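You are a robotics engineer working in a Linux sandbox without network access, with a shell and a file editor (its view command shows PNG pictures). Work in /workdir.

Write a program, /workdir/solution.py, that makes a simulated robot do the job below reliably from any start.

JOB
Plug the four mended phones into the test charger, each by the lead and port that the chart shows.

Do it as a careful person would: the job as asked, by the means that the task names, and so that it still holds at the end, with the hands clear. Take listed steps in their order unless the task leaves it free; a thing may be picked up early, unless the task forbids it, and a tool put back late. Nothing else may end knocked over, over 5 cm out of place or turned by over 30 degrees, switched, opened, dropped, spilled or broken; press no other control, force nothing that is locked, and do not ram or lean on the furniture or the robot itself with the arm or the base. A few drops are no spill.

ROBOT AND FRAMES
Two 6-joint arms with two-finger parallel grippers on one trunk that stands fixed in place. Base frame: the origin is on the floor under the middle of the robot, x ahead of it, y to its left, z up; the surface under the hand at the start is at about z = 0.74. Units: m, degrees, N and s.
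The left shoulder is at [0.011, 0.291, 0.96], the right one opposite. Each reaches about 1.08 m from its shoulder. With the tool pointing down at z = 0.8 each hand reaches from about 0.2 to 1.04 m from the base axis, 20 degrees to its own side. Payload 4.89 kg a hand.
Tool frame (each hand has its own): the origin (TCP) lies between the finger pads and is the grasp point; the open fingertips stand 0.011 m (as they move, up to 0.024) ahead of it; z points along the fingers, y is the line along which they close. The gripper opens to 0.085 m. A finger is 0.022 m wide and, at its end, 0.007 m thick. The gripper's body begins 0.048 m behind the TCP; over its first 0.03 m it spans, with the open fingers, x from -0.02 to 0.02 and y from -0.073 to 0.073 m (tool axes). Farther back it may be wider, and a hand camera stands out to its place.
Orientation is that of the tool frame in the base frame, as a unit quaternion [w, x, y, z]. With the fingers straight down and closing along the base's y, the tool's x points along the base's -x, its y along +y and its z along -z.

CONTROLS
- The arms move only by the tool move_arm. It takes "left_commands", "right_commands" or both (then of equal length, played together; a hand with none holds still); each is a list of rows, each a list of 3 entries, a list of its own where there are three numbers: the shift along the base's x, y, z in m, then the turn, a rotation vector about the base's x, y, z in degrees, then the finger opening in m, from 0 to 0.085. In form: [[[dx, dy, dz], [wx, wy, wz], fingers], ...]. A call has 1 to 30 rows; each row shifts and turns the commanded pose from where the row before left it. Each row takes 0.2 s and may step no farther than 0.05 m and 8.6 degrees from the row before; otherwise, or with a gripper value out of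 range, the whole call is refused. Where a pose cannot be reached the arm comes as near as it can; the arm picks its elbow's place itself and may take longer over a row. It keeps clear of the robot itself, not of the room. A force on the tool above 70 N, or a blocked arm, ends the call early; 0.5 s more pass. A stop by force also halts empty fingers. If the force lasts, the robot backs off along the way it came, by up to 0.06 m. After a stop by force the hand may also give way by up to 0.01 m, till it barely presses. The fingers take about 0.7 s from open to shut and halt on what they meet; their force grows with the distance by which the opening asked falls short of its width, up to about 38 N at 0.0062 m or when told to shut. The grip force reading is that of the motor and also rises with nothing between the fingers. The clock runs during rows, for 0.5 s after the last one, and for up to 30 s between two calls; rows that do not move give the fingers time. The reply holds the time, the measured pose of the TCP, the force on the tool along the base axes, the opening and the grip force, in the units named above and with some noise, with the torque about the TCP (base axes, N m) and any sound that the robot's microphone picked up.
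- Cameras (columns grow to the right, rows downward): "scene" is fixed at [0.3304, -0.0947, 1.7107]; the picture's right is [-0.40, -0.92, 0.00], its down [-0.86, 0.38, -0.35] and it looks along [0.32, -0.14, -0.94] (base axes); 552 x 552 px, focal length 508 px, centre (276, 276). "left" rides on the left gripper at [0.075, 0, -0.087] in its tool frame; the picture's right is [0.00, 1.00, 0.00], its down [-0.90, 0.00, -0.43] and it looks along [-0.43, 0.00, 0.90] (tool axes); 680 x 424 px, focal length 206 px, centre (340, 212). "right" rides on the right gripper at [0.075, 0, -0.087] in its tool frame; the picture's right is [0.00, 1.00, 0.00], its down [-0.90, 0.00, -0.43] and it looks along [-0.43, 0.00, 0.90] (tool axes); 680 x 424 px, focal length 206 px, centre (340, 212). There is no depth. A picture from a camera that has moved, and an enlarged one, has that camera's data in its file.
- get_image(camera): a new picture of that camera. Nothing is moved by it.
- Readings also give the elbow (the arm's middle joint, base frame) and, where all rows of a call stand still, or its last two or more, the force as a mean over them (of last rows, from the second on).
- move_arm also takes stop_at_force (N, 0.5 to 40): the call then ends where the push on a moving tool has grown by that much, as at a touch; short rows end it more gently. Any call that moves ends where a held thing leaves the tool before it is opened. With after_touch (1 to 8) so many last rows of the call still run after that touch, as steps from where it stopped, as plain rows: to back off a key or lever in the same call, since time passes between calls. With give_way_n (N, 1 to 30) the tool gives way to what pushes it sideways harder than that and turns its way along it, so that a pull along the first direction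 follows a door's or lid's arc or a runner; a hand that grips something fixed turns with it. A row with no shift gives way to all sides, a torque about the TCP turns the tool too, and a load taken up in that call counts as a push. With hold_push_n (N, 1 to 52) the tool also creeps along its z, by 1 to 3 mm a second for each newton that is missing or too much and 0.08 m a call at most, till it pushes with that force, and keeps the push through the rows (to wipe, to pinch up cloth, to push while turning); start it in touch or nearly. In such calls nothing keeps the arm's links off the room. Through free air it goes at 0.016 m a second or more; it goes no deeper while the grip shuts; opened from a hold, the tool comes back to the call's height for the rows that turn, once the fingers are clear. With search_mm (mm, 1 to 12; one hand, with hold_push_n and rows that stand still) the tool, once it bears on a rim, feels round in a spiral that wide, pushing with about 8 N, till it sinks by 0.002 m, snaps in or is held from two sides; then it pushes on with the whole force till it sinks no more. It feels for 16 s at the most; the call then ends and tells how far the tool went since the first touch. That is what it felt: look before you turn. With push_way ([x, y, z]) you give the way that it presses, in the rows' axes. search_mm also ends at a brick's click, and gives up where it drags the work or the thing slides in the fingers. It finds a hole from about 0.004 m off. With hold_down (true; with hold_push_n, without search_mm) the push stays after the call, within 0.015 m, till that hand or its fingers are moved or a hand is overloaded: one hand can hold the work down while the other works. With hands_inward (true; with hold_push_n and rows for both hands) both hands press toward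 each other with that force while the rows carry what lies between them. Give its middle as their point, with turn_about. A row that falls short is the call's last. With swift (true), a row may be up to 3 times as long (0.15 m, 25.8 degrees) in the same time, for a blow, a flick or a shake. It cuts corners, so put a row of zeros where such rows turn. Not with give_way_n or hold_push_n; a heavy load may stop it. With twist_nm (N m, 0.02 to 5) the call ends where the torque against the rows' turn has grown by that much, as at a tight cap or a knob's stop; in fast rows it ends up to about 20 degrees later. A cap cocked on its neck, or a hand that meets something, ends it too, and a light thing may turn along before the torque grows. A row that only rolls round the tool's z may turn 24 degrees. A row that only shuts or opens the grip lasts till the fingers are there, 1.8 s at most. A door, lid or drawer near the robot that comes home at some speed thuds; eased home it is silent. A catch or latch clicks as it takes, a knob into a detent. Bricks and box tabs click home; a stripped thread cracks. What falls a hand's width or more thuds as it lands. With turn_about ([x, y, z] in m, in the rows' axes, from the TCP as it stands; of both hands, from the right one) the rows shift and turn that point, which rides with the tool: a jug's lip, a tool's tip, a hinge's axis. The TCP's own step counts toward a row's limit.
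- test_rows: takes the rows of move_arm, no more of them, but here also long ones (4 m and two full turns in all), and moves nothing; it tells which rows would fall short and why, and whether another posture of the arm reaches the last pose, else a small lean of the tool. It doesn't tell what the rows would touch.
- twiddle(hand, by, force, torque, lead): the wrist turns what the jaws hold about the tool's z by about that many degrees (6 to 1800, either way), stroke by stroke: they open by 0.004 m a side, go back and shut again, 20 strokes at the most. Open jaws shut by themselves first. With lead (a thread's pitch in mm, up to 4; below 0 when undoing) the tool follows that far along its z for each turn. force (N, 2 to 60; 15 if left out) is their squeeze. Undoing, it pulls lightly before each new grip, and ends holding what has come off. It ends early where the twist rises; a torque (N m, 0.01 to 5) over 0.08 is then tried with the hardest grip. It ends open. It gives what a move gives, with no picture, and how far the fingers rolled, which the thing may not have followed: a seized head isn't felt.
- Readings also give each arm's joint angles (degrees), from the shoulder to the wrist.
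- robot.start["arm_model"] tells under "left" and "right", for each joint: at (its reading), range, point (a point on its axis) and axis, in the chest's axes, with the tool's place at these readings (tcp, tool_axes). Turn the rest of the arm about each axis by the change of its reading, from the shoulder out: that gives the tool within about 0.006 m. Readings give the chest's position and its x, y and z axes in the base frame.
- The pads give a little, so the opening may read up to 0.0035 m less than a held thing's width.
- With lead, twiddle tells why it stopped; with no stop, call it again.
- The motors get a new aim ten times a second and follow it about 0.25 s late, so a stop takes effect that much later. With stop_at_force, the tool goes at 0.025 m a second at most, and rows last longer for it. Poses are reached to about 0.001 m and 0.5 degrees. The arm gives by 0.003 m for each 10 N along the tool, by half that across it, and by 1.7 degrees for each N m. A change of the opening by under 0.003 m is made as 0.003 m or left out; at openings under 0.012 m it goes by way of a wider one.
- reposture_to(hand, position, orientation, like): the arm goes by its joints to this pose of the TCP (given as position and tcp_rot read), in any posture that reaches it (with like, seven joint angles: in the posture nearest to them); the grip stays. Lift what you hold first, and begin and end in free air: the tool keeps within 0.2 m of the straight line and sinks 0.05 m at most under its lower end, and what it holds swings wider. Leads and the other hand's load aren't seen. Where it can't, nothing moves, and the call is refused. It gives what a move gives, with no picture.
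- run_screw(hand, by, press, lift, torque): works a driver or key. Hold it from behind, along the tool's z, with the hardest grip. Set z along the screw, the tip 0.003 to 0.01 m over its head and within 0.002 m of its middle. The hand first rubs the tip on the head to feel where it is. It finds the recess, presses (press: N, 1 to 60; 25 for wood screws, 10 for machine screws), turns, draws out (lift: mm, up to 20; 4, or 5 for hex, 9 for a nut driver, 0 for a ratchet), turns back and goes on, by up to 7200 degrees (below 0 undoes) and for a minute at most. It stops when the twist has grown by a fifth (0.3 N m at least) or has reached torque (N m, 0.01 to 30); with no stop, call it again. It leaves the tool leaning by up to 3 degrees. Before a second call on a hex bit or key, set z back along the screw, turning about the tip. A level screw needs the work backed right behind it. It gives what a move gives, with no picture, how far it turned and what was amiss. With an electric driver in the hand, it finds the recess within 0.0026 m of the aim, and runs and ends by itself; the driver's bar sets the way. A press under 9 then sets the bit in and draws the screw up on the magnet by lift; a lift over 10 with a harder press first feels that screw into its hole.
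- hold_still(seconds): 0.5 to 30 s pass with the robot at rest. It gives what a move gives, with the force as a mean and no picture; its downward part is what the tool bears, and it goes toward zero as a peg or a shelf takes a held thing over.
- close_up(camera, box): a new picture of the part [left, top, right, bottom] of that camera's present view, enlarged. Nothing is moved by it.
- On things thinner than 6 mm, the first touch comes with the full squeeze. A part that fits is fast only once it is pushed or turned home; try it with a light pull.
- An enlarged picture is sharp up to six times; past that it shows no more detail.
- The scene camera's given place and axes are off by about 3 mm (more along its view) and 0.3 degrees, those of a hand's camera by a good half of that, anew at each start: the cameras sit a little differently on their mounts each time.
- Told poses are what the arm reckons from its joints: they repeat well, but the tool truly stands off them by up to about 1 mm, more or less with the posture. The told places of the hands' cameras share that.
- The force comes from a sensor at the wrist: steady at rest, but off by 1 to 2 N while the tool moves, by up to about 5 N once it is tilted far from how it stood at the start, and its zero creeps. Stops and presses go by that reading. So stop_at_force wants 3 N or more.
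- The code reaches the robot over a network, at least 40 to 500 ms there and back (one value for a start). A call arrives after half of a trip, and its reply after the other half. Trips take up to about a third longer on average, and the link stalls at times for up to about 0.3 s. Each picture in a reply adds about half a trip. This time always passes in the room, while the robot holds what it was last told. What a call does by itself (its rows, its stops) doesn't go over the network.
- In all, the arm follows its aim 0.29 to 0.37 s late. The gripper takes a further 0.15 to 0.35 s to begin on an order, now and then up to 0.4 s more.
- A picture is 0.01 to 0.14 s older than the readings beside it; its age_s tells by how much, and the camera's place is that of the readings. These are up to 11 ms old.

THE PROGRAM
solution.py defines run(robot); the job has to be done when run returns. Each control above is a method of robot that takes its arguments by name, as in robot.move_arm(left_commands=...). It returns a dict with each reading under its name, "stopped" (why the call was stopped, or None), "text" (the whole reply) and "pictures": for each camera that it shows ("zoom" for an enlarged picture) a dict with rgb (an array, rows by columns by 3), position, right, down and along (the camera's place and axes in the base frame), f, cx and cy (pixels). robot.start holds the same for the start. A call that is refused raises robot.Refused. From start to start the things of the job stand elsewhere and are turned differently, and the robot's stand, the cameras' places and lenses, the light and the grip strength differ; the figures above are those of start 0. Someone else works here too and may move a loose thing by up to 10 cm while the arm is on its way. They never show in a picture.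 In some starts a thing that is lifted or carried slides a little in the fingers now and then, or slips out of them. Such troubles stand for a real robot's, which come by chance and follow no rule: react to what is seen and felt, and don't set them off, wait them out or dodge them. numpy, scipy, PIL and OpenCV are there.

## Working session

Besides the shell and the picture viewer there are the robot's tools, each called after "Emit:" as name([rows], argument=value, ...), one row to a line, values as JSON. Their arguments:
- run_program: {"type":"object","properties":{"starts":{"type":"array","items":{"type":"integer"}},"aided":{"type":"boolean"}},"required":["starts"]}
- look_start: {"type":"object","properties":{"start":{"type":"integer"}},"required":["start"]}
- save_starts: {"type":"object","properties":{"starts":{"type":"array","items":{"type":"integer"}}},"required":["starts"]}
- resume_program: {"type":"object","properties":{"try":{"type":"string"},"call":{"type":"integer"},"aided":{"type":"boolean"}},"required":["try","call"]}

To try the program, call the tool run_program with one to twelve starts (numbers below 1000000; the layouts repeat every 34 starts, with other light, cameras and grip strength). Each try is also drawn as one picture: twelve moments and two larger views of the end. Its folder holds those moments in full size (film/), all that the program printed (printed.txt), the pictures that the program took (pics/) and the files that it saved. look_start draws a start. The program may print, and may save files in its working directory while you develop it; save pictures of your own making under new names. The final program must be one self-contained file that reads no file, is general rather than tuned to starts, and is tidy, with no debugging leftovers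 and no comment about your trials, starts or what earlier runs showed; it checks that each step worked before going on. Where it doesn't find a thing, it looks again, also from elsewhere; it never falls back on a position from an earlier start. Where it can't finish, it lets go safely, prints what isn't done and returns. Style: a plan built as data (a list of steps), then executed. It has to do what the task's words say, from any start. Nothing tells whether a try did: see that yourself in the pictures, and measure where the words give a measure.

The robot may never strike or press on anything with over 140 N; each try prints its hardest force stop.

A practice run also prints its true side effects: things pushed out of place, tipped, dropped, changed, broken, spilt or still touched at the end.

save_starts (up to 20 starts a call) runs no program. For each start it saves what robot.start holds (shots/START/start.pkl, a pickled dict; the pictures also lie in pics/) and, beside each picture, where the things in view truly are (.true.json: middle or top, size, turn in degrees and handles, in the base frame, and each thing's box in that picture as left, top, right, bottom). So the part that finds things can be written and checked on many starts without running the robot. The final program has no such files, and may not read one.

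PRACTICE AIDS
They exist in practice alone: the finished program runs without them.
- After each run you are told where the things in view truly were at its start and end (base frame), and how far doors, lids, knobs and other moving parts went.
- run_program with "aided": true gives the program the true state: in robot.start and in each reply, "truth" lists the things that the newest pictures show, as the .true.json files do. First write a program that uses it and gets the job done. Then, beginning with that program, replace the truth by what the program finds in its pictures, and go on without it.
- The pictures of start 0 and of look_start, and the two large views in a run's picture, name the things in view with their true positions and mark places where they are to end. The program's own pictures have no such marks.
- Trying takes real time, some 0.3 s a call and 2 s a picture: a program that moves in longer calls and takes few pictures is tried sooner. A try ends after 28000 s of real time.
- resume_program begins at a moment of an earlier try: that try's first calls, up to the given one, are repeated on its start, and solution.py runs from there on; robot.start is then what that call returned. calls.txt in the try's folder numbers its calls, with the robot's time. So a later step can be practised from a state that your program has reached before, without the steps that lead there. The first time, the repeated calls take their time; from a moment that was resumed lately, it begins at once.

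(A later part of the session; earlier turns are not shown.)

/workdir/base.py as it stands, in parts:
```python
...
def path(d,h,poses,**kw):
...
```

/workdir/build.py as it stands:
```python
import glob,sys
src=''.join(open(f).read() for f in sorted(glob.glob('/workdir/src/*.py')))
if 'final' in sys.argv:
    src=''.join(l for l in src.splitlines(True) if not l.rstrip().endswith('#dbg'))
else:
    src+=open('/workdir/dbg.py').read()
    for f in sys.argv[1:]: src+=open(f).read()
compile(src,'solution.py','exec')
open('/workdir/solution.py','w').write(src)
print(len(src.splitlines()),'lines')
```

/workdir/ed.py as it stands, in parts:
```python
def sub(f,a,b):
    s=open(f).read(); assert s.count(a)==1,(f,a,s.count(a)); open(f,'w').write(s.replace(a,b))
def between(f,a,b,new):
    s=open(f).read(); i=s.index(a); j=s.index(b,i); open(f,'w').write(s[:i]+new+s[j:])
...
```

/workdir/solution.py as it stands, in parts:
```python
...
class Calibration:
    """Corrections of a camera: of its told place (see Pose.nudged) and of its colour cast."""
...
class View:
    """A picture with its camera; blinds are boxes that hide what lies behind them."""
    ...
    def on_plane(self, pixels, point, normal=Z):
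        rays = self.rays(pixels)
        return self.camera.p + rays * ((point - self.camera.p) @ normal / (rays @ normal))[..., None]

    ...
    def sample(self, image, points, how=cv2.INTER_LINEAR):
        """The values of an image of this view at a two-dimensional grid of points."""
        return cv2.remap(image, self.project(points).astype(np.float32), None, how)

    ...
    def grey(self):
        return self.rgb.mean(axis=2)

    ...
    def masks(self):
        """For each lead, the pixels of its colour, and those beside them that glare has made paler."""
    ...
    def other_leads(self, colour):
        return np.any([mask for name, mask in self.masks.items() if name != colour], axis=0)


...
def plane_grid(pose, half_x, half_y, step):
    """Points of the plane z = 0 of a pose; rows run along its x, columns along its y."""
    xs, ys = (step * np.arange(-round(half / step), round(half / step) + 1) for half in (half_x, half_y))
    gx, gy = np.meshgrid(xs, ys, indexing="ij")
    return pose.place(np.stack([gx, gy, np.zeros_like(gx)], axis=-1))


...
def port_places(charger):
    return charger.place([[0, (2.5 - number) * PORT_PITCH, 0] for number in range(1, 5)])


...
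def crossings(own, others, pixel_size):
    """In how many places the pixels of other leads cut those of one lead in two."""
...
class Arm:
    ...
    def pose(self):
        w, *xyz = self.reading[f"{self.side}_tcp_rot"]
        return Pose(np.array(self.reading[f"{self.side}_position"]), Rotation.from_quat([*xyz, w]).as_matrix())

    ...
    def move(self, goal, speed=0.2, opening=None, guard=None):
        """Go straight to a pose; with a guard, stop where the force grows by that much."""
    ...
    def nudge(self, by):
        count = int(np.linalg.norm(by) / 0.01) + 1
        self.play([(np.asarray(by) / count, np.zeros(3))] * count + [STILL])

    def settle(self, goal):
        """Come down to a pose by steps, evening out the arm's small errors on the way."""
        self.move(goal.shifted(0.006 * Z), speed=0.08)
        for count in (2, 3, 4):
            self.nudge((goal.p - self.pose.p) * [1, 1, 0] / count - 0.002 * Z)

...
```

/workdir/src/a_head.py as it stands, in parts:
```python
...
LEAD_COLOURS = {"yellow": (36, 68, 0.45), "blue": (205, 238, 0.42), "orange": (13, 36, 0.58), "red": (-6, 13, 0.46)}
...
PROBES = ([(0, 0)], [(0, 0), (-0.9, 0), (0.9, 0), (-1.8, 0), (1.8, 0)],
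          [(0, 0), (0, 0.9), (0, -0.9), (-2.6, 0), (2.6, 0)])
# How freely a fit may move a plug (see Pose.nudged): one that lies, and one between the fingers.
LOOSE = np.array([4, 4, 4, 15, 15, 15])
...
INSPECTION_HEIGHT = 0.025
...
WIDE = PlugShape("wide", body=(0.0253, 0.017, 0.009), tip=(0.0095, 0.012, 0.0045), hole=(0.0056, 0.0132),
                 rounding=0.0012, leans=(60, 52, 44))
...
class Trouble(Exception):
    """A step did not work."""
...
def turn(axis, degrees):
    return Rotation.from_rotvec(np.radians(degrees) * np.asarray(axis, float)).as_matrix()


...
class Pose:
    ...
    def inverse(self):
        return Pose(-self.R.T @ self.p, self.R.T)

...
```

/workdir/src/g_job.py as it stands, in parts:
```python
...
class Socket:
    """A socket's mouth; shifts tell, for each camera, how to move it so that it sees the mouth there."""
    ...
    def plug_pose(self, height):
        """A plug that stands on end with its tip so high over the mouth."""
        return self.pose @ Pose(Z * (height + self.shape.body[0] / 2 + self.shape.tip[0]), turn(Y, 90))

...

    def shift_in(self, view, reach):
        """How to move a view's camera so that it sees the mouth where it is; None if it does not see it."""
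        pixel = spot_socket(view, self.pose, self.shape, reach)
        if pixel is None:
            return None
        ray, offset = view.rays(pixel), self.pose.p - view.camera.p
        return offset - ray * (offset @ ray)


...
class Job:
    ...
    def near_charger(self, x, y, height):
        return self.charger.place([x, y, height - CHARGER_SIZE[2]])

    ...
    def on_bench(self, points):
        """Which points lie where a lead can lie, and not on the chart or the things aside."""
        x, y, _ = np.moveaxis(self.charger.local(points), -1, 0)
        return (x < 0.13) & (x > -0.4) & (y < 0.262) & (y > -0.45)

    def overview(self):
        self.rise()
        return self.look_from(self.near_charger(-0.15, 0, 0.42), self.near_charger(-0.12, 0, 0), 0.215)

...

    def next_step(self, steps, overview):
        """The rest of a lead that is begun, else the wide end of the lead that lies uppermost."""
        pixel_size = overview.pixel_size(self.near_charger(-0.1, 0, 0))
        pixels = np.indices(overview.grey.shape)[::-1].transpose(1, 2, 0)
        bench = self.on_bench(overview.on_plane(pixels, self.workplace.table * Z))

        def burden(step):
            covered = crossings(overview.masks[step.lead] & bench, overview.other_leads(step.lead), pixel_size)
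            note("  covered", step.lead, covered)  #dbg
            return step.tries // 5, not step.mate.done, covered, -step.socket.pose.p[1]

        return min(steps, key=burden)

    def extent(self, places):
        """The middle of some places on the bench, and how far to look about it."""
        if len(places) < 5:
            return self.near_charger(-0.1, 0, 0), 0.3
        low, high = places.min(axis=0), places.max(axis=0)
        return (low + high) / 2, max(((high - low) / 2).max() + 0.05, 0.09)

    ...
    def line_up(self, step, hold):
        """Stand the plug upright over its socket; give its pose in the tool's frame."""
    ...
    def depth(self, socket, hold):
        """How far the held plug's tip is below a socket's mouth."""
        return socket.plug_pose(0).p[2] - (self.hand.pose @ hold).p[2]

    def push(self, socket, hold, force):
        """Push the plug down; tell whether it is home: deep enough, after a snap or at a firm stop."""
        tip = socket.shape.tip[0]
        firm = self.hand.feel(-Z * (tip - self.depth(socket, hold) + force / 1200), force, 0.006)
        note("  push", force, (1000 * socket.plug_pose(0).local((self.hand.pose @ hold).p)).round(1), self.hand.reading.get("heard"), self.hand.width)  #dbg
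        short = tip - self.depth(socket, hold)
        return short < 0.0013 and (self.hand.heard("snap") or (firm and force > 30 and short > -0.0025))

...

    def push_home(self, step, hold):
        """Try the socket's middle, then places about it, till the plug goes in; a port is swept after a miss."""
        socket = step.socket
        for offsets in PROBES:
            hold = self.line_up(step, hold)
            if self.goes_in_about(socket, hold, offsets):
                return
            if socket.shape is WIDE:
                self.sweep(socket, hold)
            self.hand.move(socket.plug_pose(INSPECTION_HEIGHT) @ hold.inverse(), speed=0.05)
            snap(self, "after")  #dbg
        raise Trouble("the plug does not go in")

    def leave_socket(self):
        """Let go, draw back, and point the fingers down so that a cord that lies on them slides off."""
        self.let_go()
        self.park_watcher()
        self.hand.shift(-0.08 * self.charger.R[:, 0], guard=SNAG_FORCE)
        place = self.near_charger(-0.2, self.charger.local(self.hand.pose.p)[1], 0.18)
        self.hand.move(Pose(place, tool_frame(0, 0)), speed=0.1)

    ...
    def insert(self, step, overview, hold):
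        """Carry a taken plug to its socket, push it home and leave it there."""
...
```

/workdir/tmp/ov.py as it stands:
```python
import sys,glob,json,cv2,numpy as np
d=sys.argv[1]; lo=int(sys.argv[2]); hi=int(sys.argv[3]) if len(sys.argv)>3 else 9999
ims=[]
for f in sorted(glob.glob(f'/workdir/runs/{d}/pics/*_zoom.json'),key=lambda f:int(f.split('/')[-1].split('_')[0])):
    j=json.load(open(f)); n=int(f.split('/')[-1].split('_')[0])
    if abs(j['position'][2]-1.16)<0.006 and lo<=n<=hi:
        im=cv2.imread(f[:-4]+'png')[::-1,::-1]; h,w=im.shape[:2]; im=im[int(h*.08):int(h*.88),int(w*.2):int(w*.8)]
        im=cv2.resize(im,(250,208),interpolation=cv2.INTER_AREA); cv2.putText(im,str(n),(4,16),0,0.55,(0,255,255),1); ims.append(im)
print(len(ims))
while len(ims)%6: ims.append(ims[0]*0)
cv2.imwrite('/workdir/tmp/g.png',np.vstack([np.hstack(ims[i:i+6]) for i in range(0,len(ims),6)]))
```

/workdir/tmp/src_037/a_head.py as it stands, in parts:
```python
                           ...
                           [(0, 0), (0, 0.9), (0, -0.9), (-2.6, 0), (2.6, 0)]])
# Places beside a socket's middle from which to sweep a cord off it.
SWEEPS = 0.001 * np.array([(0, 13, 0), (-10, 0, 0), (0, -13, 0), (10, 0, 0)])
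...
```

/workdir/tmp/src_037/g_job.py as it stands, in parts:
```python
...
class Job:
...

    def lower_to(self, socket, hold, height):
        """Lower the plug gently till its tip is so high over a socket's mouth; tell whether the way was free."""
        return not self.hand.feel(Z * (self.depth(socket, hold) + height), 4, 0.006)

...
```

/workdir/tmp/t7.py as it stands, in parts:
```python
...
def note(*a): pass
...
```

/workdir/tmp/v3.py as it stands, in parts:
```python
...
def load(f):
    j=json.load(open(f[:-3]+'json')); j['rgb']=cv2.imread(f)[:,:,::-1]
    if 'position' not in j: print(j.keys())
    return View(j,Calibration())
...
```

View /workdir/tmp/g.png

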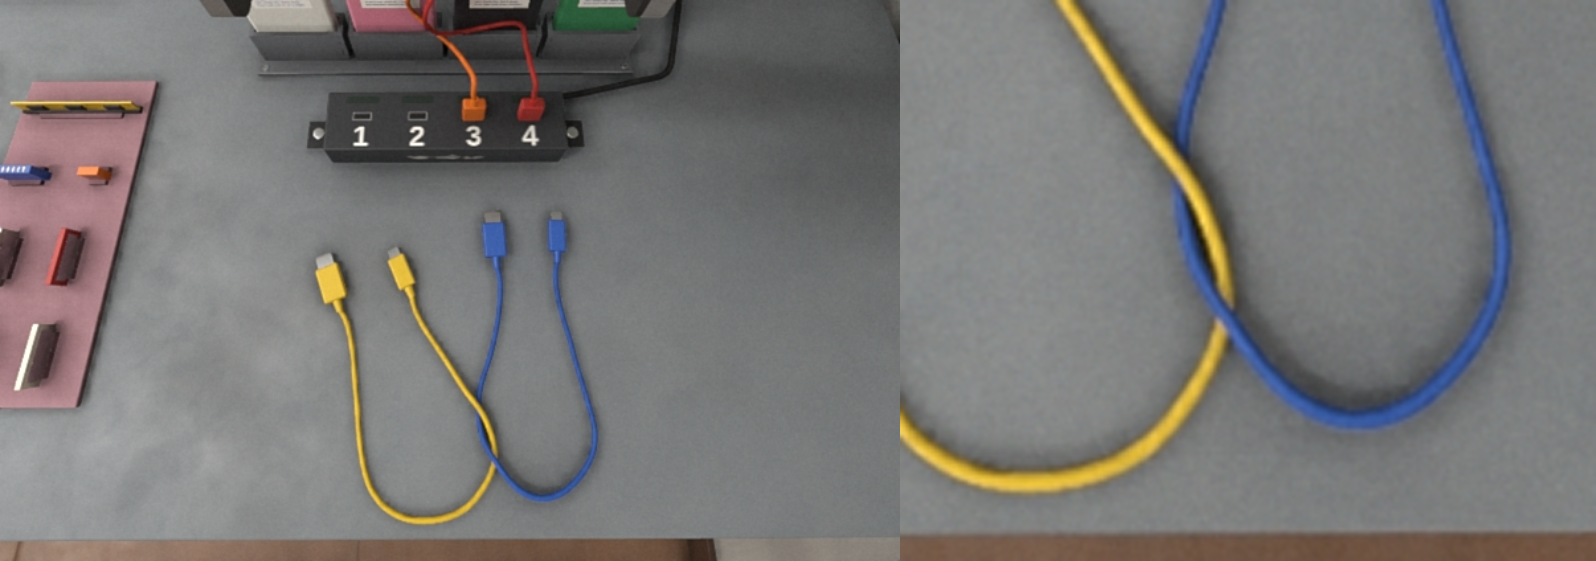

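```bash
cd /workdir && cp tmp/src_037/a_head.py src/a_head.py && cp tmp/src_037/g_job.py src/g_job.py && python3 - <<'EOF'
import sys; sys.path.insert(0,'/workdir')
from ed import *
between(A,"# Places beside a socket's middle from which","# How freely a fit","")
between(G,"    def lower_to(self","    def leave_socket(self",'''    def push_home(self, step, hold):
        """Try the socket's middle, then places about it, till the plug goes in; push harder once it has begun to."""
        socket = step.socket
        for offsets in PROBES:
            hold = self.line_up(step, hold)
            self.hand.settle(socket.plug_pose(0.003) @ hold.inverse())
            for aside in np.diff(offsets, axis=0, prepend=0):
                if aside.any():
                    self.hand.nudge(socket.pose.R @ [*aside, 0])
                if self.push(socket, hold, 20) or (self.depth(socket, hold) > 0.0014 and self.push(socket, hold, 34)):
                    return
                slid = self.depth(socket, hold) > 0.005
                self.hand.nudge(Z * (self.depth(socket, hold) + 0.003))
                if slid:
                    break
            self.hand.move(socket.plug_pose(INSPECTION_HEIGHT) @ hold.inverse(), speed=0.05)
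        raise Trouble("the plug does not go in")

''')
between(G,"    def next_step(self","    def extent(self",'''    def next_step(self, steps, overview):
        """The rest of a lead that is begun, else the wide end of the uppermost lead whose port no loose one covers."""
        pixel_size = overview.pixel_size(self.near_charger(-0.1, 0, 0))
        pixels = np.indices(overview.grey.shape)[::-1].transpose(1, 2, 0)
        bench = self.on_bench(overview.on_plane(pixels, self.workplace.table * Z))
        loose = {step.lead for step in steps if step.socket.shape is WIDE}

        def burden(step):
            blocked = any(step.socket.lies_under(overview, lead) for lead in loose - {step.lead})
            covered = crossings(overview.masks[step.lead] & bench, overview.other_leads(step.lead), pixel_size)
            note("  covered", step.lead, covered, blocked)  #dbg
            return step.tries // 5, not step.mate.done, blocked, covered, -step.socket.pose.p[1]

        return min(steps, key=burden)

''')
sub(G,'''    def shift_in(self, view, reach):''','''    def lies_under(self, view, lead):
        """Whether a view shows a lead across the mouth."""
        mouth = plane_grid(self.pose, *np.divide(self.shape.hole, 2), 0.001)
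        return view.sample(view.masks[lead].astype(np.uint8), mouth, cv2.INTER_NEAREST).any()

    def shift_in(self, view, reach):''')
EOF
diff tmp/src_036/g_job.py src/g_job.py; diff tmp/src_036/a_head.py src/a_head.py; diff -rq tmp/src_036 src; sed -i 's/^.*lower_to.*$//' tmp/t7.py; python3 build.py
cat > tmp/t21.py <<'EOF'
import sys,glob,json,cv2,numpy as np,runpy,re
g=runpy.run_path('/workdir/solution.py'); globals().update({k:v for k,v in g.items() if not k.startswith('__')})
for d in sys.argv[1:]:
    n=int(d.split('start')[1])%34
    c=None
    for lg in glob.glob('/workdir/runs/03*/log.txt'):
        if int(lg.split('start')[1].split('/')[0])%34==n and (c is None or d in lg):
            m=re.search(r"fixture (\(array.*?\]\)\))",open(lg).read(),re.S)
            if m: array=np.array; c,yaw,ph,mount=eval(m.group(1)); own=d in lg
    ch=Pose(c,turn(Z,yaw)); cal=Calibration(mount=mount if own else np.zeros(6)); out=[]
    for f in sorted(glob.glob(f'/workdir/runs/{d}/pics/*_zoom.json'),key=lambda f:int(f.split('/')[-1].split('_')[0])):
        j=json.load(open(f)); k=int(f.split('/')[-1].split('_')[0])
        if abs(j['position'][2]-1.16)<0.006:
            j['rgb']=cv2.imread(f[:-4]+'png')[:,:,::-1]; v=View(j,cal)
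            r=[f"{i+1}{lead[0]}" for i,p in enumerate(port_places(ch)) for q,lead in enumerate(LEAD_COLOURS) if q!=i and Socket("",WIDE,Pose(p,ch.R)).lies_under(v,lead)]
            if r: out.append(f"{k}:{','.join(r)}")
    print(d,own,out)
EOF
python3 tmp/t21.py 037_start169 036_start131 036_start135 037_start165 037_start29 033_start29 037_start126 034_start46 034_start50
```

```text
18a19,23
>     def lies_under(self, view, lead):
>         """Whether a view shows a lead across the mouth."""
>         mouth = plane_grid(self.pose, *np.divide(self.shape.hole, 2), 0.001)
>         return view.sample(view.masks[lead].astype(np.uint8), mouth, cv2.INTER_NEAREST).any()
> 
52a58,62
>     def give(self):
>         """How far the fingers may push the lead's own cord aside: the more, the more tries have failed."""
>         return 0.002 * min(max(self.tries - 2, 0), 4)
> 
>     @property
73,74c83,85
<     def with_others(self, chosen):
<         return tuple(np.concatenate([own[chosen], others]) for own, others in zip(self.own, self.others))
---
>     def with_others(self, chosen, give=0.0):
>         points, radii = (part[chosen] for part in self.own)
>         return np.vstack([points, self.others[0]]), np.r_[radii - give, self.others[1]]
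76,77c87,88
<     def about_plug(self):
<         """The balls of all leads but those of the plug itself."""
---
>     def about_plug(self, give):
>         """The balls of all leads but those of the plug itself; its own cord may be pushed aside by give."""
80c91
<         return self.with_others(outer.distance(self.own[0]) > 0.004)
---
>         return self.with_others(outer.distance(self.own[0]) > 0.004, give)
241c252
<         """The rest of a lead that is begun, else the wide end of the lead that lies uppermost."""
---
>         """The rest of a lead that is begun, else the wide end of the uppermost lead whose port no loose one covers."""
244a256
>         loose = {step.lead for step in steps if step.socket.shape is WIDE}
246a259
>             blocked = any(step.socket.lies_under(overview, lead) for lead in loose - {step.lead})
248,249c261,262
<             note("  covered", step.lead, covered)  #dbg
<             return step.tries // 5, not step.mate.done, covered, -step.socket.pose.p[1]
---
>             note("  covered", step.lead, covered, blocked)  #dbg
>             return step.tries // 5, not step.mate.done, blocked, covered, -step.socket.pose.p[1]
378c391
<         return best_grasp(grasps, self.hand.model, self.workplace, *survey.about_plug())
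---
>         return best_grasp(grasps, self.hand.model, self.workplace, *survey.about_plug(step.give))
380c393
<     def plug_pinch(self, survey):
---
>     def plug_pinch(self, step, survey):
387c400
<         return best_grasp(grasps, self.hand.model, self.workplace, *survey.about_plug())
---
>         return best_grasp(grasps, self.hand.model, self.workplace, *survey.about_plug(step.give))
417a431
>             tipping = abs(tipping) * (-1) ** step.tipped
566c580
<         """Try the socket's middle, then places about it, till the plug goes in."""
---
>         """Try the socket's middle, then places about it, till the plug goes in; push harder once it has begun to."""
644c658
<         grasp = self.plug_pinch(survey)
---
>         grasp = self.plug_pinch(step, survey)
648c662
<             grasp = self.plug_pinch(survey)
---
>             grasp = self.plug_pinch(step, survey)
59c59
< MOST_TRIES = 14
---
> MOST_TRIES = 20
Files tmp/src_036/a_head.py and src/a_head.py differ
Files tmp/src_036/d_leads.py and src/d_leads.py differ
Files tmp/src_036/g_job.py and src/g_job.py differ
1744 lines
037_start169 True ['336:1b', '375:1b', '413:1b', '447:1b', '485:1b']
036_start131 False ['423:4b', '502:1b', '553:1b', '596:1b', '640:1b', '683:1b', '721:1b', '758:1b', '803:2y']
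036_start135 False ['337:1b', '371:1b', '409:1b', '447:1b', '485:1b', '834:2y']
037_start165 True ['286:3r']
037_start29 True []
033_start29 True []
037_start126 True []
034_start46 True []
034_start50 True ['243:1b', '273:1b', '304:1b', '338:1b', '387:1b', '416:1b', '461:1b', '503:1b', '554:1b', '602:1b', '637:1b', '666:1b']
```

```bash
cd /workdir && python3 tmp/ov.py 034_start50 0; (timeout 550 python3 tmp/t7.py | grep -v post | grep -v press | tail -8)
```

```text
18
[0.726, -0.165, 0.776]
Traceback (most recent call last):
  File "/workdir/tmp/t7.py", line 55, in <module>
    H.grip(0); j.insert(st,OV(),hold_of(st.socket.shape,st.socket.shape.leans[0])); j.rise(); f.rep('carry',k,head,pos,roll); j.overview()
               ~~~~~~~~^^^^^^^^^^^^^^^^^^^^^^^^^^^^^^^^^^^^^^^^^^^^^^^^^^^^^^^^^^^
  File "/workdir/tmp/all_src.py", line 1587, in insert
    self.push_home(step, hold)
    ~~~~~~~~~~~~~~^^^^^^^^^^^^
  File "/workdir/tmp/all_src.py", line 1535, in push_home
    hold = self.line_up(step, hold)
  File "/workdir/tmp/all_src.py", line 1510, in line_up
    hold = self.inspect(step, hold)
  File "/workdir/tmp/all_src.py", line 1491, in inspect
    views = [self.near_view(arm, step.socket, (self.hand.pose @ hold).p) for arm in (self.hand, self.watcher)]
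             ~~~~~~~~~~~~~~^^^^^^^^^^^^^^^^^^^^^^^^^^^^^^^^^^^^^^^^^^^^^
  File "/workdir/tmp/all_src.py", line 1164, in near_view
    view.camera = view.camera.shifted(socket.shifts[arm.side])
                  ^^^^^^^^^^^
AttributeError: 'NoneType' object has no attribute 'camera'
```

View /workdir/tmp/g.png

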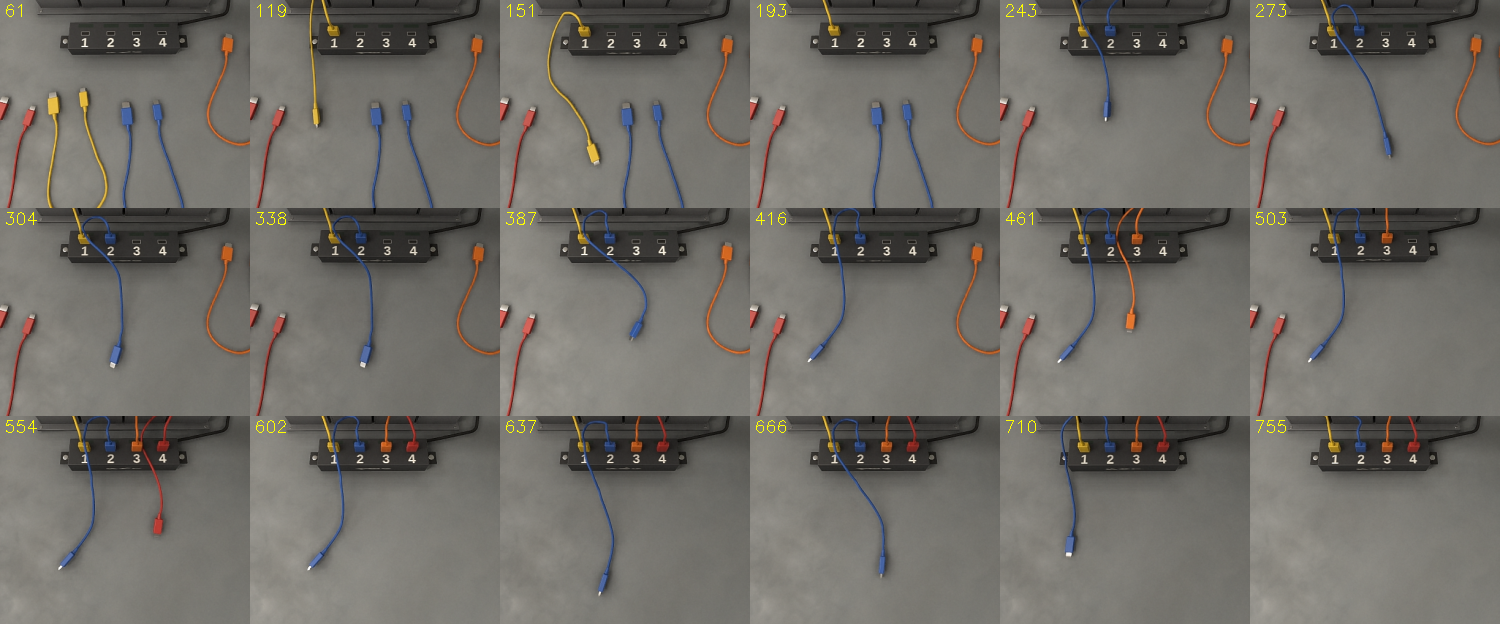

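```bash
cd /workdir && sed -n 25,62p tmp/t7.py | cut -c1-220
```

```text
def snap(*a): pass

Job.holds_squarely=lambda *a: True
none=(np.zeros((0,3)),np.zeros(0))
for n,c in ((0,[.726,-.165,.776]),):
    print(c)
    f=Fake(n); j=Job(f); j.park_watcher(); j.charger=ch=Pose(np.array(c),np.eye(3)); H=j.hand
    ph=ch.place([[.077,y,.11] for y in (.123,.041,-.041,-.123)]); f.w=j.workplace=Workplace(ch,ph)
    H.move(Pose(np.array(SEARCH_PLACES[0]),tool_frame(0,0)))
    H.aim_camera(j.near_charger(-0.22,.05,.32), tool_frame(0, 62))
    for sh in (SLIM,WIDE): j.post_watcher(sh); print('  post',ch.local((j.watcher.pose@j.watcher.camera).p),j.watcher.joints)
    j.park_watcher(); f.rep('setup')
    for places in REVIEW_PLACES:
        for p in places: j.look_from(j.near_charger(*p), j.near_charger(0.04, 0, 0.105),.1); f.rep('review',p)
    j.overview(); f.rep('overview')
    for fx,fy in ((-.15,0),(0,-.25),(-.05,.23),(-.24,-.1)):
        for S in SURVEY_PLACES:
            j.overview()
            for x,y,h in S: j.look_from(j.near_charger(x, np.clip(fy + y, -0.21 + 0.12 * (y >= 0), 0.34), h), j.near_charger(fx,fy,0), .1); f.rep('survey',fx,fy,x,y)
    j.bench_places=lambda *a: np.zeros((0,3))
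    class OV: other_leads=lambda s,c: None
    for k,kp in ((0,1),(3,2),(2,3)):
        wide=Step('red',Socket('p',WIDE,Pose(port_places(ch)[k],ch.R))); slim=Step('red',Socket('q',SLIM,Pose(ph[kp],ch.R))); wide.mate,slim.mate=slim,wide
        for st,head,pos,roll in ((wide,20,(-.1,.05),0),(wide,77,(-.13,.2),0),(wide,-10,(0,-.25),0),(wide,-23,(0.05,.2),0),(wide,150,(-.1,-.1),90),(slim,-135,(-.15,.02),0),(slim,100,(-.1,.1),90),(slim,-160,(-.2,-.05),90),
            wide.gap=0 if st is slim else None
            pl=Plug(st.socket.shape,Pose(j.near_charger(*pos,.0045 if not roll else .0065),turn(Z,head)@turn(X,roll)),0); sv=Survey(pl,[],none,none)
            j.overview()
            g=best_grasp(plugging_grasps(pl,.74),H.model,j.workplace,*none)
            if g:
                j.hover_over(g); H.move(g.pose)
                H.grip(0); j.insert(st,OV(),hold_of(st.socket.shape,st.socket.shape.leans[0])); j.rise(); f.rep('carry',k,head,pos,roll); j.overview()
            elif abs(roll)<30: print('   no grasp',k,head,pos,roll)
            try: j.plug_pinch(st,sv) and j.lay_out(st,sv,OV(),j.plug_pinch(st,sv)); j.rise()
            except Trouble as t: print('   trouble',t,k,head,pos)
            f.rep('lay',k,head,pos,roll)
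        for st in (wide,slim):
            st.gap=0.004; j.overview(); j.press_again(st); j.rise(); f.rep('press',k,st.socket.name)
```

```bash
cd /workdir && sed -i 's/^Job.holds_squarely=lambda \*a: True/Job.holds_squarely=lambda *a: True; Job.inspect=lambda s,st,h: h; Job.push=lambda *a: True/' tmp/t7.py && (timeout 550 python3 tmp/t7.py | grep -v post | grep -v press | tail -12); python3 build.py final; grep -nE "dbg|note\(|show\(|keep\(|snap\(" solution.py; awk 'length>120' solution.py | wc -l; python3 -m pyflakes solution.py 2>&1 | head; python3 - <<'EOF'
import ast,re
s=open('/workdir/solution.py').read(); t=ast.parse(s)
names=set()
for n in ast.walk(t):
    if isinstance(n,(ast.FunctionDef,ast.ClassDef)): names.add(n.name)
for n in t.body:
    if isinstance(n,ast.Assign):
        for x in ast.walk(n.targets[0]):
            if isinstance(x,ast.Name): names.add(x.id)
    if isinstance(n,(ast.Import,ast.ImportFrom)):
        for a in n.names: names.add(a.asname or a.name)
print([n for n in names if len(re.findall(r'\b'+n+r'\b',s))<2])
EOF
cp -r src tmp/src_041; cp solution.py tmp/solution_final_b.py
```

```text
[0.726, -0.165, 0.776]
   lay 0 77 (-0.13, 0.2) 0 ok 0 clear -0.0
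   carry 0 -10 (0, -0.25) 0 unreachable rows 1 clear 0.009
   lay 3 77 (-0.13, 0.2) 0 ok 0 clear -0.0
   lay 2 77 (-0.13, 0.2) 0 ok 0 clear -0.0
   carry 2 -10 (0, -0.25) 0 unreachable rows 1 clear 0.009
1640 lines
0
python3.13: No module named pyflakes
['__str__', '__matmul__']
```

```bash
cd /workdir && cat src/c_fixture.py src/d_leads.py | grep -v "#dbg$"
```

```text
# ---------------------------------------------------------------- charger, phones and chart

def charger_pattern(step):
    """The charger's top as a grey picture on the grid of plane_grid, about the ports' middle."""
    fine = 0.00025
    half = np.array([0.0255, 0.093])
    canvas = np.zeros((2 * np.round(half / fine) + 1).astype(int), np.uint8)

    def pixel(x, y):
        return int((half[1] - y) / fine), int((half[0] - x) / fine)

    for number in range(1, 5):
        y = (2.5 - number) * PORT_PITCH
        cv2.rectangle(canvas, pixel(0.0032, y + 0.007), pixel(-0.0032, y - 0.007), 90, 3)
        cv2.putText(canvas, str(number), pixel(-0.023, y + 0.0065), cv2.FONT_HERSHEY_SIMPLEX, 2.55, 255, 11)
    pattern = cv2.GaussianBlur(canvas[::-1, ::-1].astype(np.float32), (0, 0), step / fine)
    skip = round(step / fine)
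    return pattern[::skip, ::skip]


def find_charger(view):
    """The middle of the row of ports, x away from the numbers; None where it is not in view."""
    step = 0.0015
    pattern = charger_pattern(step)
    rows, columns = np.array(pattern.shape) // 2
    middle = view.on_plane(np.array(view.rgb.shape[1::-1]) * [0.5, 0.4], (TABLE_Z + CHARGER_SIZE[2]) * Z)
    whiteness = view.rgb.min(axis=2).astype(np.float32)
    best, best_score = None, 0.7
    for yaw in range(-45, 46, 3):
        frame = Pose(middle, turn(Z, yaw))
        grid = plane_grid(frame, 0.3, 0.42, step)
        score = cv2.matchTemplate(view.sample(whiteness, grid), pattern[:-4], cv2.TM_CCOEFF_NORMED)
        place, height = peak(score, grid[rows:, columns:])
        if height > best_score:
            best, best_score = Pose(place, frame.R), height
    return best


def socket_contrasts(view, grid, shape, step):
    """For each grid point as a socket's middle: by how much each side of the rim outshines the hole."""
    half = np.array(shape.hole) / 2
    offsets = plane_grid(Pose(np.zeros(3), np.eye(3)), *(half + 0.002), step)[..., :2]
    beyond = np.abs(offsets) - half
    image = view.sample(view.grey, grid)

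    def band(middle, side):
        weight = np.exp(-0.5 * ((beyond.max(axis=-1) - middle) / 0.0003) ** 2) * side
        return cv2.filter2D(image, -1, (weight / weight.sum()).astype(np.float32))

    contrasts = []
    for axis in (0, 1):
        for sign in (-1, 1):
            side = (np.argmax(beyond, axis=-1) == axis) & (sign * offsets[..., axis] > 0)
            rim, hole = band(0.0005, side), band(-0.0008, side)
            contrasts.append(np.maximum(rim - hole, 0) / (rim + hole + 30))
    return np.array(contrasts)


def socket_score(view, grid, shape, step):
    return np.prod(socket_contrasts(view, grid, shape, step), axis=0) ** 0.25


def spot_socket(view, guess, shape, reach=0.005):
    """The pixel of the socket that lies within reach of a guessed pose, or None."""
    if not view.shows(guess.p, margin=15) or unit(view.camera.p - guess.p)[2] < 0.2:
        return None
    step = 0.0002
    border = round(0.009 / step)
    grid = plane_grid(guess, reach + 0.009, reach + 0.009, step)
    score = socket_score(view, grid, shape, step)[border:-border, border:-border]
    place, height = peak(score, grid[border:-border, border:-border])
    inside = np.abs(guess.local(place)).max() < reach - 2 * step
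    return view.project(place) if height > 0.06 and inside else None


def find_phone_sockets(views, charger):
    """The row of four sockets that the views show at the height of a phone's top, from left to right."""
    step = 0.0005
    middle = Pose(charger.place([0.09, 0, PHONE_TOP - CHARGER_SIZE[2]]), charger.R)
    grid = plane_grid(middle, 0.06, 0.22, step)
    scores = [ndimage.maximum_filter(socket_score(view, grid, SLIM, step), size=13) for view in views]
    total = cv2.GaussianBlur(sum(np.minimum(score, 0.2) for score in scores), (0, 0), 2)
    pitch = round(RACK_PITCH / step)
    width = total.shape[1] - 3 * pitch
    rightmost, _ = peak(sum(np.sqrt(total[:, slot * pitch:slot * pitch + width]) for slot in range(4)), grid)
    return np.array([rightmost + slot * RACK_PITCH * charger.R[:, 1] for slot in (3, 2, 1, 0)])


def port_places(charger):
    return charger.place([[0, (2.5 - number) * PORT_PITCH, 0] for number in range(1, 5)])


def adjust_fixture(views, charger, phones):
    """Fit the charger, the phones' sockets and the camera's mount to the sockets in all views."""
    mount = np.zeros(6)
    for reach in (0.007, 0.003):
        sightings = []
        for view in views:
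            view.camera = view.told.nudged(mount)
            for index, place in enumerate([*port_places(charger), *phones]):
                pixel = spot_socket(view, Pose(place, charger.R), WIDE if index < 4 else SLIM, reach)
                if pixel is not None:
                    sightings.append((view, index, pixel))
        if np.bincount([index for _, index, _ in sightings], minlength=8).min() < 2:
            return None

        def unpack(v):
            moved = charger.nudged([*v[6:9], 0, 0, v[9]])
            rise = moved.p[2] + PHONE_TOP - CHARGER_SIZE[2] + v[10] / 1000
            return moved, np.column_stack([np.array(phones)[:, :2] + v[11:19].reshape(4, 2) / 1000, np.full(4, rise)])

        def misses(v):
            moved, tops = unpack(v)
            places = np.vstack([port_places(moved), tops])
            for view, slip in zip(views, v[19:].reshape(-1, 3)):
                view.camera = view.told.nudged(v[:6]).shifted(slip / 1000)
            seen = [(view.project(places[index]) - pixel) / 0.35 for view, index, pixel in sightings]
            return np.concatenate([*seen, v[:3] / 2.0, v[3:6] / 0.25, v[10:11] / 0.7, v[19:] / 0.3])

        fit = least_squares(misses, np.r_[mount, np.zeros(13 + 3 * len(views))], loss="soft_l1", diff_step=1e-3)
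        mount = fit.x[:6]
        charger, phones = unpack(fit.x)
    if np.median(np.abs(fit.fun[:2 * len(sightings)])) > 2.5:
        return None
    for view in views:
        view.camera = view.told.nudged(mount)
    return charger, phones, mount


def colour_gains(view, charger):
    """The gains that make the table in front of the charger grey."""
    grid = plane_grid(Pose(charger.place([-0.14, 0, -CHARGER_SIZE[2]]), charger.R), 0.1, 0.2, 0.005)
    table = np.median(view.sample(view.rgb, grid)[view.shows(grid)], axis=0)
    return table.mean() / table


def name_colours(samples):
    """Give each of four sampled colours the name of another phone."""
    shares = np.array(samples) / np.max(np.min(samples, axis=1))

    def misses(names):
        return np.linalg.norm(shares - [PHONE_COLOURS[name] for name in names], axis=1)

    names = min(permutations(PHONE_COLOURS), key=lambda names: np.sum(misses(names) ** 2))
    return names if misses(names).max() < 0.35 else None


def phone_colours(view, charger, sockets):
    """The colours of the phones under these sockets, from the strip over their labels."""
    faces = [Pose(socket - charger.R @ [PHONE_SIZE[0] / 2, 0, 0.014], charger.R @ turn(Y, 90)) for socket in sockets]
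    return name_colours([np.median(view.sample(view.rgb, plane_grid(face, 0.006, 0.024, 0.002)), axis=(0, 1))
                         for face in faces])


def chart_bar(view, colour, charger):
    """The end pixels, port's end first, of the long straight bar of this colour behind the phones."""
    count, labels = cv2.connectedComponents(view.masks[colour].astype(np.uint8))
    best = None
    for label in range(1, count):
        pixels = np.argwhere(labels == label)[:, ::-1].astype(float)
        if len(pixels) < 100:
            continue
        middle = pixels.mean(axis=0)
        _, spread, axes = np.linalg.svd(pixels - middle, full_matrices=False)
        along = (pixels - middle) @ axes[0]
        ends = middle + np.outer([along.min(), along.max()], axes[0])
        places = charger.local(view.on_plane(ends, charger.place([0.25, 0, 0]), charger.R[:, 0]))
        length = abs(places[0, 1] - places[1, 1])
        if spread[0] > 8 * spread[1] and length > 0.1 and places[:, 2].min() > 0 and (best is None or length > best[0]):
            best = length, ends[np.argsort(-places[:, 1])], places[:, 2].mean()
    return best and best[1:]


def read_chart(view, charger):
    """The chart's lines as (port, lead, phone); its ports are numbered from the top down."""
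    bars = {colour: chart_bar(view, colour, charger) for colour in LEAD_COLOURS}
    if not all(bars.values()):
        return None
    leads = sorted(bars, key=lambda colour: -bars[colour][1])
    icons = []
    for lead in leads:
        start, end = bars[lead][0]
        middle = end + 0.05 * (end - start)
        icons.append(np.median(cv2.getRectSubPix(view.rgb, (5, 5), tuple(middle)), axis=(0, 1)))
    phones = name_colours(icons)
    return phones and list(zip(range(1, 5), leads, phones))


# ---------------------------------------------------------------- leads and plugs

@dataclass
class Plug:
    """A plug as seen; misfit is the share of its outline that the pictures contradict."""
    shape: PlugShape
    pose: Pose
    misfit: float

    @property
    def roll(self):
        """By how many degrees, from -90 to 90, it is rolled about its length out of lying flat."""
        _, across, up = self.pose.R[:, 1] @ level_frame(self.pose.p, self.pose.R[:, 0]).R
        return (np.degrees(np.arctan2(up, across)) + 90) % 180 - 90


def crossings(own, others, pixel_size):
    """In how many places the pixels of other leads cut those of one lead in two."""
    labels, _ = ndimage.label(own, np.ones((3, 3)))
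    own = own & (np.bincount(labels.ravel()) * pixel_size ** 2 > 1.5e-5)[labels]
    bridges = cv2.dilate(others.astype(np.uint8), disc(2)) & cv2.dilate(own.astype(np.uint8), disc(0.009 / pixel_size))
    pieces, joined = (ndimage.label(mask, np.ones((3, 3)))[0][own] for mask in (own, own | (bridges > 0)))
    return len(set(pieces)) - len(set(joined))


def thickness_map(view, colour, pixel_size):
    """For each pixel, how many pixels it lies inside the lead's outline, also where another lead covers it."""
    closed = cv2.morphologyEx(view.masks[colour].astype(np.uint8), cv2.MORPH_CLOSE, disc(0.005 / pixel_size))
    whole = view.masks[colour] | (closed > 0) & view.other_leads(colour)
    whole = cv2.morphologyEx(whole.astype(np.uint8), cv2.MORPH_CLOSE, disc(1))
    return cv2.distanceTransform(whole, cv2.DIST_L2, cv2.DIST_MASK_PRECISE)


def lead_points(views, colour, focus):
    """Points along a lead's middle, each with the radius of the ball that fits there in all views."""
    maps = [thickness_map(view, colour, view.pixel_size(focus)) for view in views]
    heights = np.arange(TABLE_Z, TABLE_Z + 0.25, 0.0015)
    found = []
    for view, thickness in zip(views, maps):
        ridge = (thickness >= ndimage.maximum_filter(thickness, 3) - 0.5) & (thickness > 1)
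        pixels = np.argwhere(ridge)[:, ::-1]
        pixels = pixels[::1 + len(pixels) // 1500]
        if len(pixels) == 0:
            return np.zeros((0, 3)), np.zeros(0)
        rays = view.rays(pixels)
        along = view.camera.p + rays[:, None] * ((heights - view.camera.p[2]) / rays[:, 2:])[..., None]
        radii = np.array([other.sample(inside, along) * other.pixel_size(along) for other, inside in zip(views, maps)])
        best = np.argmax(radii.min(axis=0) + 0.1 * radii.mean(axis=0), axis=1)
        index = np.arange(len(pixels))
        found.append(np.column_stack([along[index, best], radii.min(axis=0)[index, best]]))
    found = np.vstack(found)
    found = found[found[:, 3] > 0.0009]
    found = found[cKDTree(found[:, :3]).query_ball_point(found[:, :3], 0.0028, return_length=True) > 3]
    found = found[np.argsort(-found[:, 3])]
    found = found[np.unique(np.round(found[:, :3] / 0.0015), axis=0, return_index=True)[1]]
    return found[:, :3], found[:, 3]


def thick_spots(points, radii):
    """The middles of the places where a lead is thick enough to be a plug, the thickest first."""
    spots = []
    for index in np.argsort(-radii):
        if radii[index] < 0.003:
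            break
        if all(np.linalg.norm(points[index] - spot) > 0.016 for spot in spots):
            near = (np.linalg.norm(points - points[index], axis=1) < 0.012) & (radii > 0.8 * radii[index])
            spots.append(points[near].mean(axis=0))
    return spots


def with_tips(points, radii):
    """A lead's balls, and more for the bare metal tips of its plugs."""
    tips = []
    for spot in thick_spots(points, radii):
        cord = points[np.abs(np.linalg.norm(points - spot, axis=1) - 0.022) < 0.008]
        if len(cord):
            tips += [spot + ahead * unit(spot - cord.mean(axis=0)) for ahead in (0.014, 0.016, 0.018, 0.019)]
    return np.vstack([points, *tips]), np.r_[radii, np.full(len(tips), 0.005)]


def lengths_along(points, start):
    """How far along a lead each of its points is from the one nearest to start; small gaps are bridged."""
    tree = cKDTree(points)
    return dijkstra(tree.sparse_distance_matrix(tree, 0.012).tocsr(), indices=tree.query(start)[1])


def ray_gaps(origin, rays, half, rounding):
    """By how much rays miss a rounded box, all in the box's frame; negative where they hit it."""
    core = np.asarray(half) - rounding
    gaps = [(np.abs(origin[j] * rays[:, k] - origin[k] * rays[:, j]) - core[j] * np.abs(rays[:, k])
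             - core[k] * np.abs(rays[:, j])) / (np.hypot(rays[:, j], rays[:, k]) + 1e-9)
            for j, k in ((1, 2), (2, 0), (0, 1))]
    return np.max(gaps, axis=0) - rounding


def outline_gaps(shape, pose, view, rays):
    """By how much a view's rays miss the coloured part of a plug: its body and its sleeve."""
    origin, rays = pose.local(view.camera.p), rays @ pose.R
    body = ray_gaps(origin, rays, np.divide(shape.body, 2), shape.rounding)
    sleeve = ray_gaps(origin + shape.body[0] / 2 * X, rays, (shape.sleeve + 0.001, 0.0025, 0.0025), 0.0024)
    return np.minimum(body, sleeve)


def plug_pixels(view, colour, shape, pose, stray):
    """A view's rays about a plug, and how far each shows the lead's colour.

    Left out are hidden rays, and those of a cord that runs on farther than stray from the plug.
    """
    size = view.pixel_size(pose.p)
    stride = max(1, int(0.0004 / size))
    offsets = stride * np.arange(-round(0.028 / size / stride), round(0.028 / size / stride) + 1)
    pixels = np.stack(np.meshgrid(offsets, offsets), axis=-1) + view.project(pose.p).round().astype(int)
    within = np.clip(pixels, 0, np.array(view.rgb.shape[1::-1]) - 1)
    columns, rows = within[..., 0], within[..., 1]
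    rays = view.rays(pixels.reshape(-1, 2))
    share = cv2.GaussianBlur(view.masks[colour].astype(np.float32), (0, 0), 0.7 * stride)[rows, columns]
    cord = (share > 0.5) & (outline_gaps(shape, pose, view, rays).reshape(share.shape) > stray)
    cord = ndimage.distance_transform_edt(~cord) * size * stride < stray + 0.001 if cord.any() else cord
    others = cv2.dilate(view.other_leads(colour).astype(np.uint8), disc(1))[rows, columns] > 0
    seen = (np.all(within == pixels, axis=-1) & ~others & ~(cord & (share > 0.1))).ravel()
    blinds = list(view.blinds)
    if pose.local(view.camera.p)[0] > shape.body[0] / 2:
        blinds.append(Box(pose.shifted(pose.R[:, 0] * (shape.body[0] + shape.tip[0]) / 2), np.array(shape.tip)))
    for box in blinds:
        seen &= ray_gaps(box.pose.local(view.camera.p), rays @ box.pose.R, box.size / 2, 0) > 0.0005
    return rays[seen], share.ravel()[seen]


def outline_misfit(views, colour, shape, pose):
    """The share of a plug's outline that each view contradicts; nan where it is hidden."""
    shares = []
    for view in views:
        rays, share = plug_pixels(view, colour, shape, pose, stray=np.inf)
        gaps = outline_gaps(shape, pose, view, rays)
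        inside, near = gaps < 0, gaps < 0.0025
        shares.append(np.sum((inside != (share > 0.5)) & near) / inside.sum() if inside.sum() > 40 else np.nan)
    return np.array(shares)


def fit_plug(views, colour, shape, guess, bands=(0.005, 0.002, 0.001), freedom=LOOSE, table=0.0):
    """Move a plug from a guessed pose till its outline agrees with all views, but not into the table."""
    change = np.zeros(6)
    for band in bands:
        pose, samples = guess.nudged(change), []
        for view in views:
            rays, share = plug_pixels(view, colour, shape, pose, stray=band + 0.0007)
            near = np.flatnonzero(np.abs(outline_gaps(shape, pose, view, rays)) < band + view.pixel_size(pose.p))
            near = near[::1 + len(near) // 1200]
            samples.append((view, rays[near], share[near], max(band / 6, 0.5 * view.pixel_size(pose.p))))

        def misses(change):
            moved = guess.nudged(change)
            sunk = table - 0.0004 - moved.p[2] + np.abs(moved.R[2]) @ shape.body / 2
            return np.concatenate([change / freedom, [max(sunk, 0) / 0.0002], *(
                expit(-outline_gaps(shape, moved, view, rays) / soft) - share for view, rays, share, soft in samples)])

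        change = least_squares(misses, change, x_scale=np.minimum(freedom, 5), max_nfev=15, ftol=1e-4).x
    pose = guess.nudged(change)
    misfits = outline_misfit(views, colour, shape, pose)
    return Plug(shape, pose, float(np.nanmean(misfits)) if np.isfinite(misfits).any() else 1.0)


def plug_at(views, colour, shape, points, spot, table):
    """The plug of this shape that best explains a thick spot of a lead."""
    distance = np.linalg.norm(points - spot, axis=1)
    axis = np.linalg.svd(points[distance < 0.022] - spot, full_matrices=False)[2][0]
    behind = (points[(distance > 0.014) & (distance < 0.03)] - spot) @ axis
    axis = -axis if np.sum(np.sign(behind)) > 0 else axis
    guesses = [level_frame(spot, way * axis) @ Pose(np.zeros(3), turn(X, roll))
               for way, roll in ((1, 0), (1, 40), (1, -40), (1, 90), (-1, 0))]

    def ranked(poses, bands):
        plugs = [fit_plug(views, colour, shape, pose, bands, table=table) for pose in poses]
        return sorted(plugs, key=lambda plug: plug.misfit)

    best = ranked([plug.pose for plug in ranked(guesses, (0.005,))[:3]], (0.002, 0.001))[0]
    end_for_end = ranked([best.pose @ Pose(np.zeros(3), turn(Z, 180))], (0.002, 0.001))[0]
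    return min(best, end_for_end, key=lambda plug: plug.misfit)
```

```bash
cd /workdir && cat src/f_grasp.py | grep -v "#dbg$"
```

```text
# ---------------------------------------------------------------- grasps

@dataclass
class Grasp:
    """Where the tool closes, and from what opening; part is what it takes, behind how far that is from the plug."""
    pose: Pose
    opening: float
    cost: float
    part: Pose
    behind: float = 0.0


def hand_balls(opening):
    """Balls (x, y, z, radius) in the tool's frame that fill the hand; the fingertips' corners first."""
    half, tip = opening / 2, FINGER_WIDTH / 2
    finger = [(x * tip, half + y, FINGER_REACH, 0) for x in (-1, 1) for y in (0, 0.007)]
    linkage = [(x * 0.008, half + y, z, radius) for x in (-1, 1)
               for y, z, radius in ((0.005, 0.012, 0.004), (0.01, -0.002, 0.005), (0.022, -0.028, 0.009),
                                    (0.04, -0.05, 0.012), (0.048, -0.068, 0.012))]
    body = [(0, 0, -z, 0.043) for z in (0.09, 0.13, 0.17, 0.22, 0.27)]
    body += [(0.081, 0, -0.1, 0.02), (-0.05, 0, -0.108, 0.026)]
    return np.array([(x, side * y, z, radius) for x, y, z, radius in finger + linkage for side in (-1, 1)] + body)


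class Workplace:
    """What the hand must keep clear of, as boxes about the charger."""

    def __init__(self, charger, phones):
        def box(low, high):
            return Box(charger.shifted(charger.R @ (np.add(low, high) / 2)), np.subtract(high, low))

        rack, _, top = charger.local(phones).mean(axis=0)
        table = -CHARGER_SIZE[2]
        self.table = charger.p[2] + table
        self.fixtures = [
            box((PORT_BEHIND_MIDDLE - 0.0305, -0.094, table), (0.0245 - PORT_BEHIND_MIDDLE, 0.094, 0)),
            box((-0.013, -0.112, table), (0.007, 0.112, table + 0.006)),
            box((rack - 0.028, -0.178, table), (rack + 0.028, 0.178, table + 0.006)),
            box((rack - 0.012, -0.165, table), (rack + 0.012, 0.165, table + 0.05)),
            box((rack - 0.007, -0.157, table), (rack + 0.007, 0.157, top)),
        ]
        self.surroundings = [
            box((rack + 0.06, -0.6, table), (0.6, 0.8, 0.4)),
            box((-0.21, 0.255, table), (0.05, 0.6, table + 0.008)),
            box((-0.21, 0.264, table), (0.05, 0.6, table + 0.032)),
            box((-1, -1, -1), (1, -0.44, 1)),
        ]

    def clearance(self, model, tool, opening):
        """The least room about the hand, the wrist and the forearm; the fingertips may touch the table."""
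        joints = model.solve(tool)
        if joints is None:
            return -np.inf
        balls = hand_balls(opening)
        elbow, *wrist = model.forward(joints)[1][2:5]
        middles = np.vstack([tool.place(balls[:, :3]), wrist, np.linspace(elbow, wrist[0], 5)])
        radii = np.r_[balls[:, 3], 0.065, 0.06, np.full(5, 0.06)]
        return min(np.min(middles[8:, 2] - radii[8:]) - self.table + 0.002,
                   *(np.min(box.distance(middles) - radii) for box in self.fixtures + self.surroundings))

    def admits(self, model, tool, opening):
        """Whether the hand can come to a pose along its fingers, and leave it so."""
        return (self.clearance(model, tool, opening) > 0.002
                and self.clearance(model, tool.backed_off(HOVER), opening) > 0.005)


def in_the_way(tool, opening, points, radii):
    """How deep the closing fingers would cut into these balls, but for the nearest two."""
    if len(points) < 3:
        return -0.01
    swept = Box(tool.shifted(tool.R[:, 2] * (FINGER_REACH - 0.03)), np.array([FINGER_WIDTH, opening + 0.015, 0.06]))
    return float(np.sort(radii - swept.distance(points))[-3])


def lowest_fingertip(tool, opening):
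    return tool.place(hand_balls(opening)[:8, :3])[:, 2].min()


def best_grasp(grasps, model, workplace, points, radii):
    """The cheapest grasp that the arm can reach and that is free of fixtures and cords."""
    for grasp in grasps:
        grasp.cost += 1000 * max(in_the_way(grasp.pose, grasp.opening, points, radii) + 0.0015, 0)
    for grasp in sorted(grasps, key=lambda grasp: grasp.cost):
        if in_the_way(grasp.pose, grasp.opening, points, radii) < 0.0005:
            grasp.pose, joints = model.nearest_roll(grasp.pose)
            if joints is not None and workplace.admits(model, grasp.pose, grasp.opening):
                return grasp
    return None


def hold_of(shape, lean):
    """The pose in the tool's frame of a plug that is held at this lean, its front left free."""
    length, _, thickness = shape.body
    orientation = turn(Y, -90) @ tool_frame(0, lean)
    foremost, deepest = (orientation @ [side * FINGER_WIDTH / 2, 0, FINGER_REACH] for side in (1, -1))
    place = np.array([length / 2 - 0.003 - foremost[0], 0, thickness / 2 + 0.002 - deepest[2]])
    return Pose(place, orientation).inverse()


def plugging_grasps(plug, table):
    """Grasps across a plug's width, from its cord's side, that leave its front free for the socket."""
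    width = plug.shape.body[1]
    level = level_frame(plug.pose.p, plug.pose.R[:, 0])
    grasps = []
    for slant, lean, room, rise in product(range(-32, 33, 8), plug.shape.leans, (0.012, 0.006), (0, 0.0035)):
        frame = level @ Pose(np.zeros(3), turn(X, 180 + slant))
        tool = frame @ hold_of(plug.shape, lean).inverse()
        rise = max((table - lowest_fingertip(tool, width + room)) / max(-frame.R[2, 2], 0.1), rise)
        askew = abs(plug.roll - slant)
        if rise < 0.0055 and askew < 14:
            cost = (plug.shape.leans[0] - lean) / 4 + (askew / 8) ** 2 + 1500 * max(rise - 0.002, 0) + (room < 0.01)
            grasps.append(Grasp(tool.shifted(-rise * frame.R[:, 2]), width + room, cost, plug.pose))
    return grasps


def pinches(place, direction, width, table, behind=0.0):
    """Grasps from above of a part of a lead that lies along this direction."""
    part, grasps = Pose(place, turn(Z, heading_of(direction))), []
    for way, lean, room, depth in product((0, 180), (0, -20, 20), (0.014, 0.008), (0.005, 0.0025)):
        heading = (heading_of(direction) + way + 180) % 360 - 180
        orientation = tool_frame(heading, lean)
        tool = Pose(place - orientation[:, 2] * (FINGER_REACH - depth), orientation)
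        tool = tool.shifted(Z * max(table - lowest_fingertip(tool, width), 0))
        cost = 100 * behind + abs(lean) / 10 + abs(heading) / 180 + (room < 0.01) + 2 * (depth < 0.004)
        grasps.append(Grasp(tool, width + room, cost, part, behind))
    return grasps


def cord_pinches(points, radii, plug_place, table):
    """Grasps all along a cord, as far as it can be followed from a plug's place."""
    lengths = lengths_along(points, plug_place)
    grasps = []
    for behind in np.arange(0.034, 0.22, 0.008):
        ahead, here, after = (np.abs(lengths - behind - by) < 0.003 for by in (-0.006, 0, 0.006))
        if not (ahead.any() and here.any() and after.any()):
            continue
        direction = unit(points[ahead].mean(axis=0) - points[after].mean(axis=0))
        if np.ptp(points[here], axis=0).max() < 0.012 and radii[here].max() < 0.0032 and abs(direction[2]) < 0.8:
            grasps += pinches(points[here].mean(axis=0), direction, 2 * CORD_RADIUS, table, behind)
    return grasps
```

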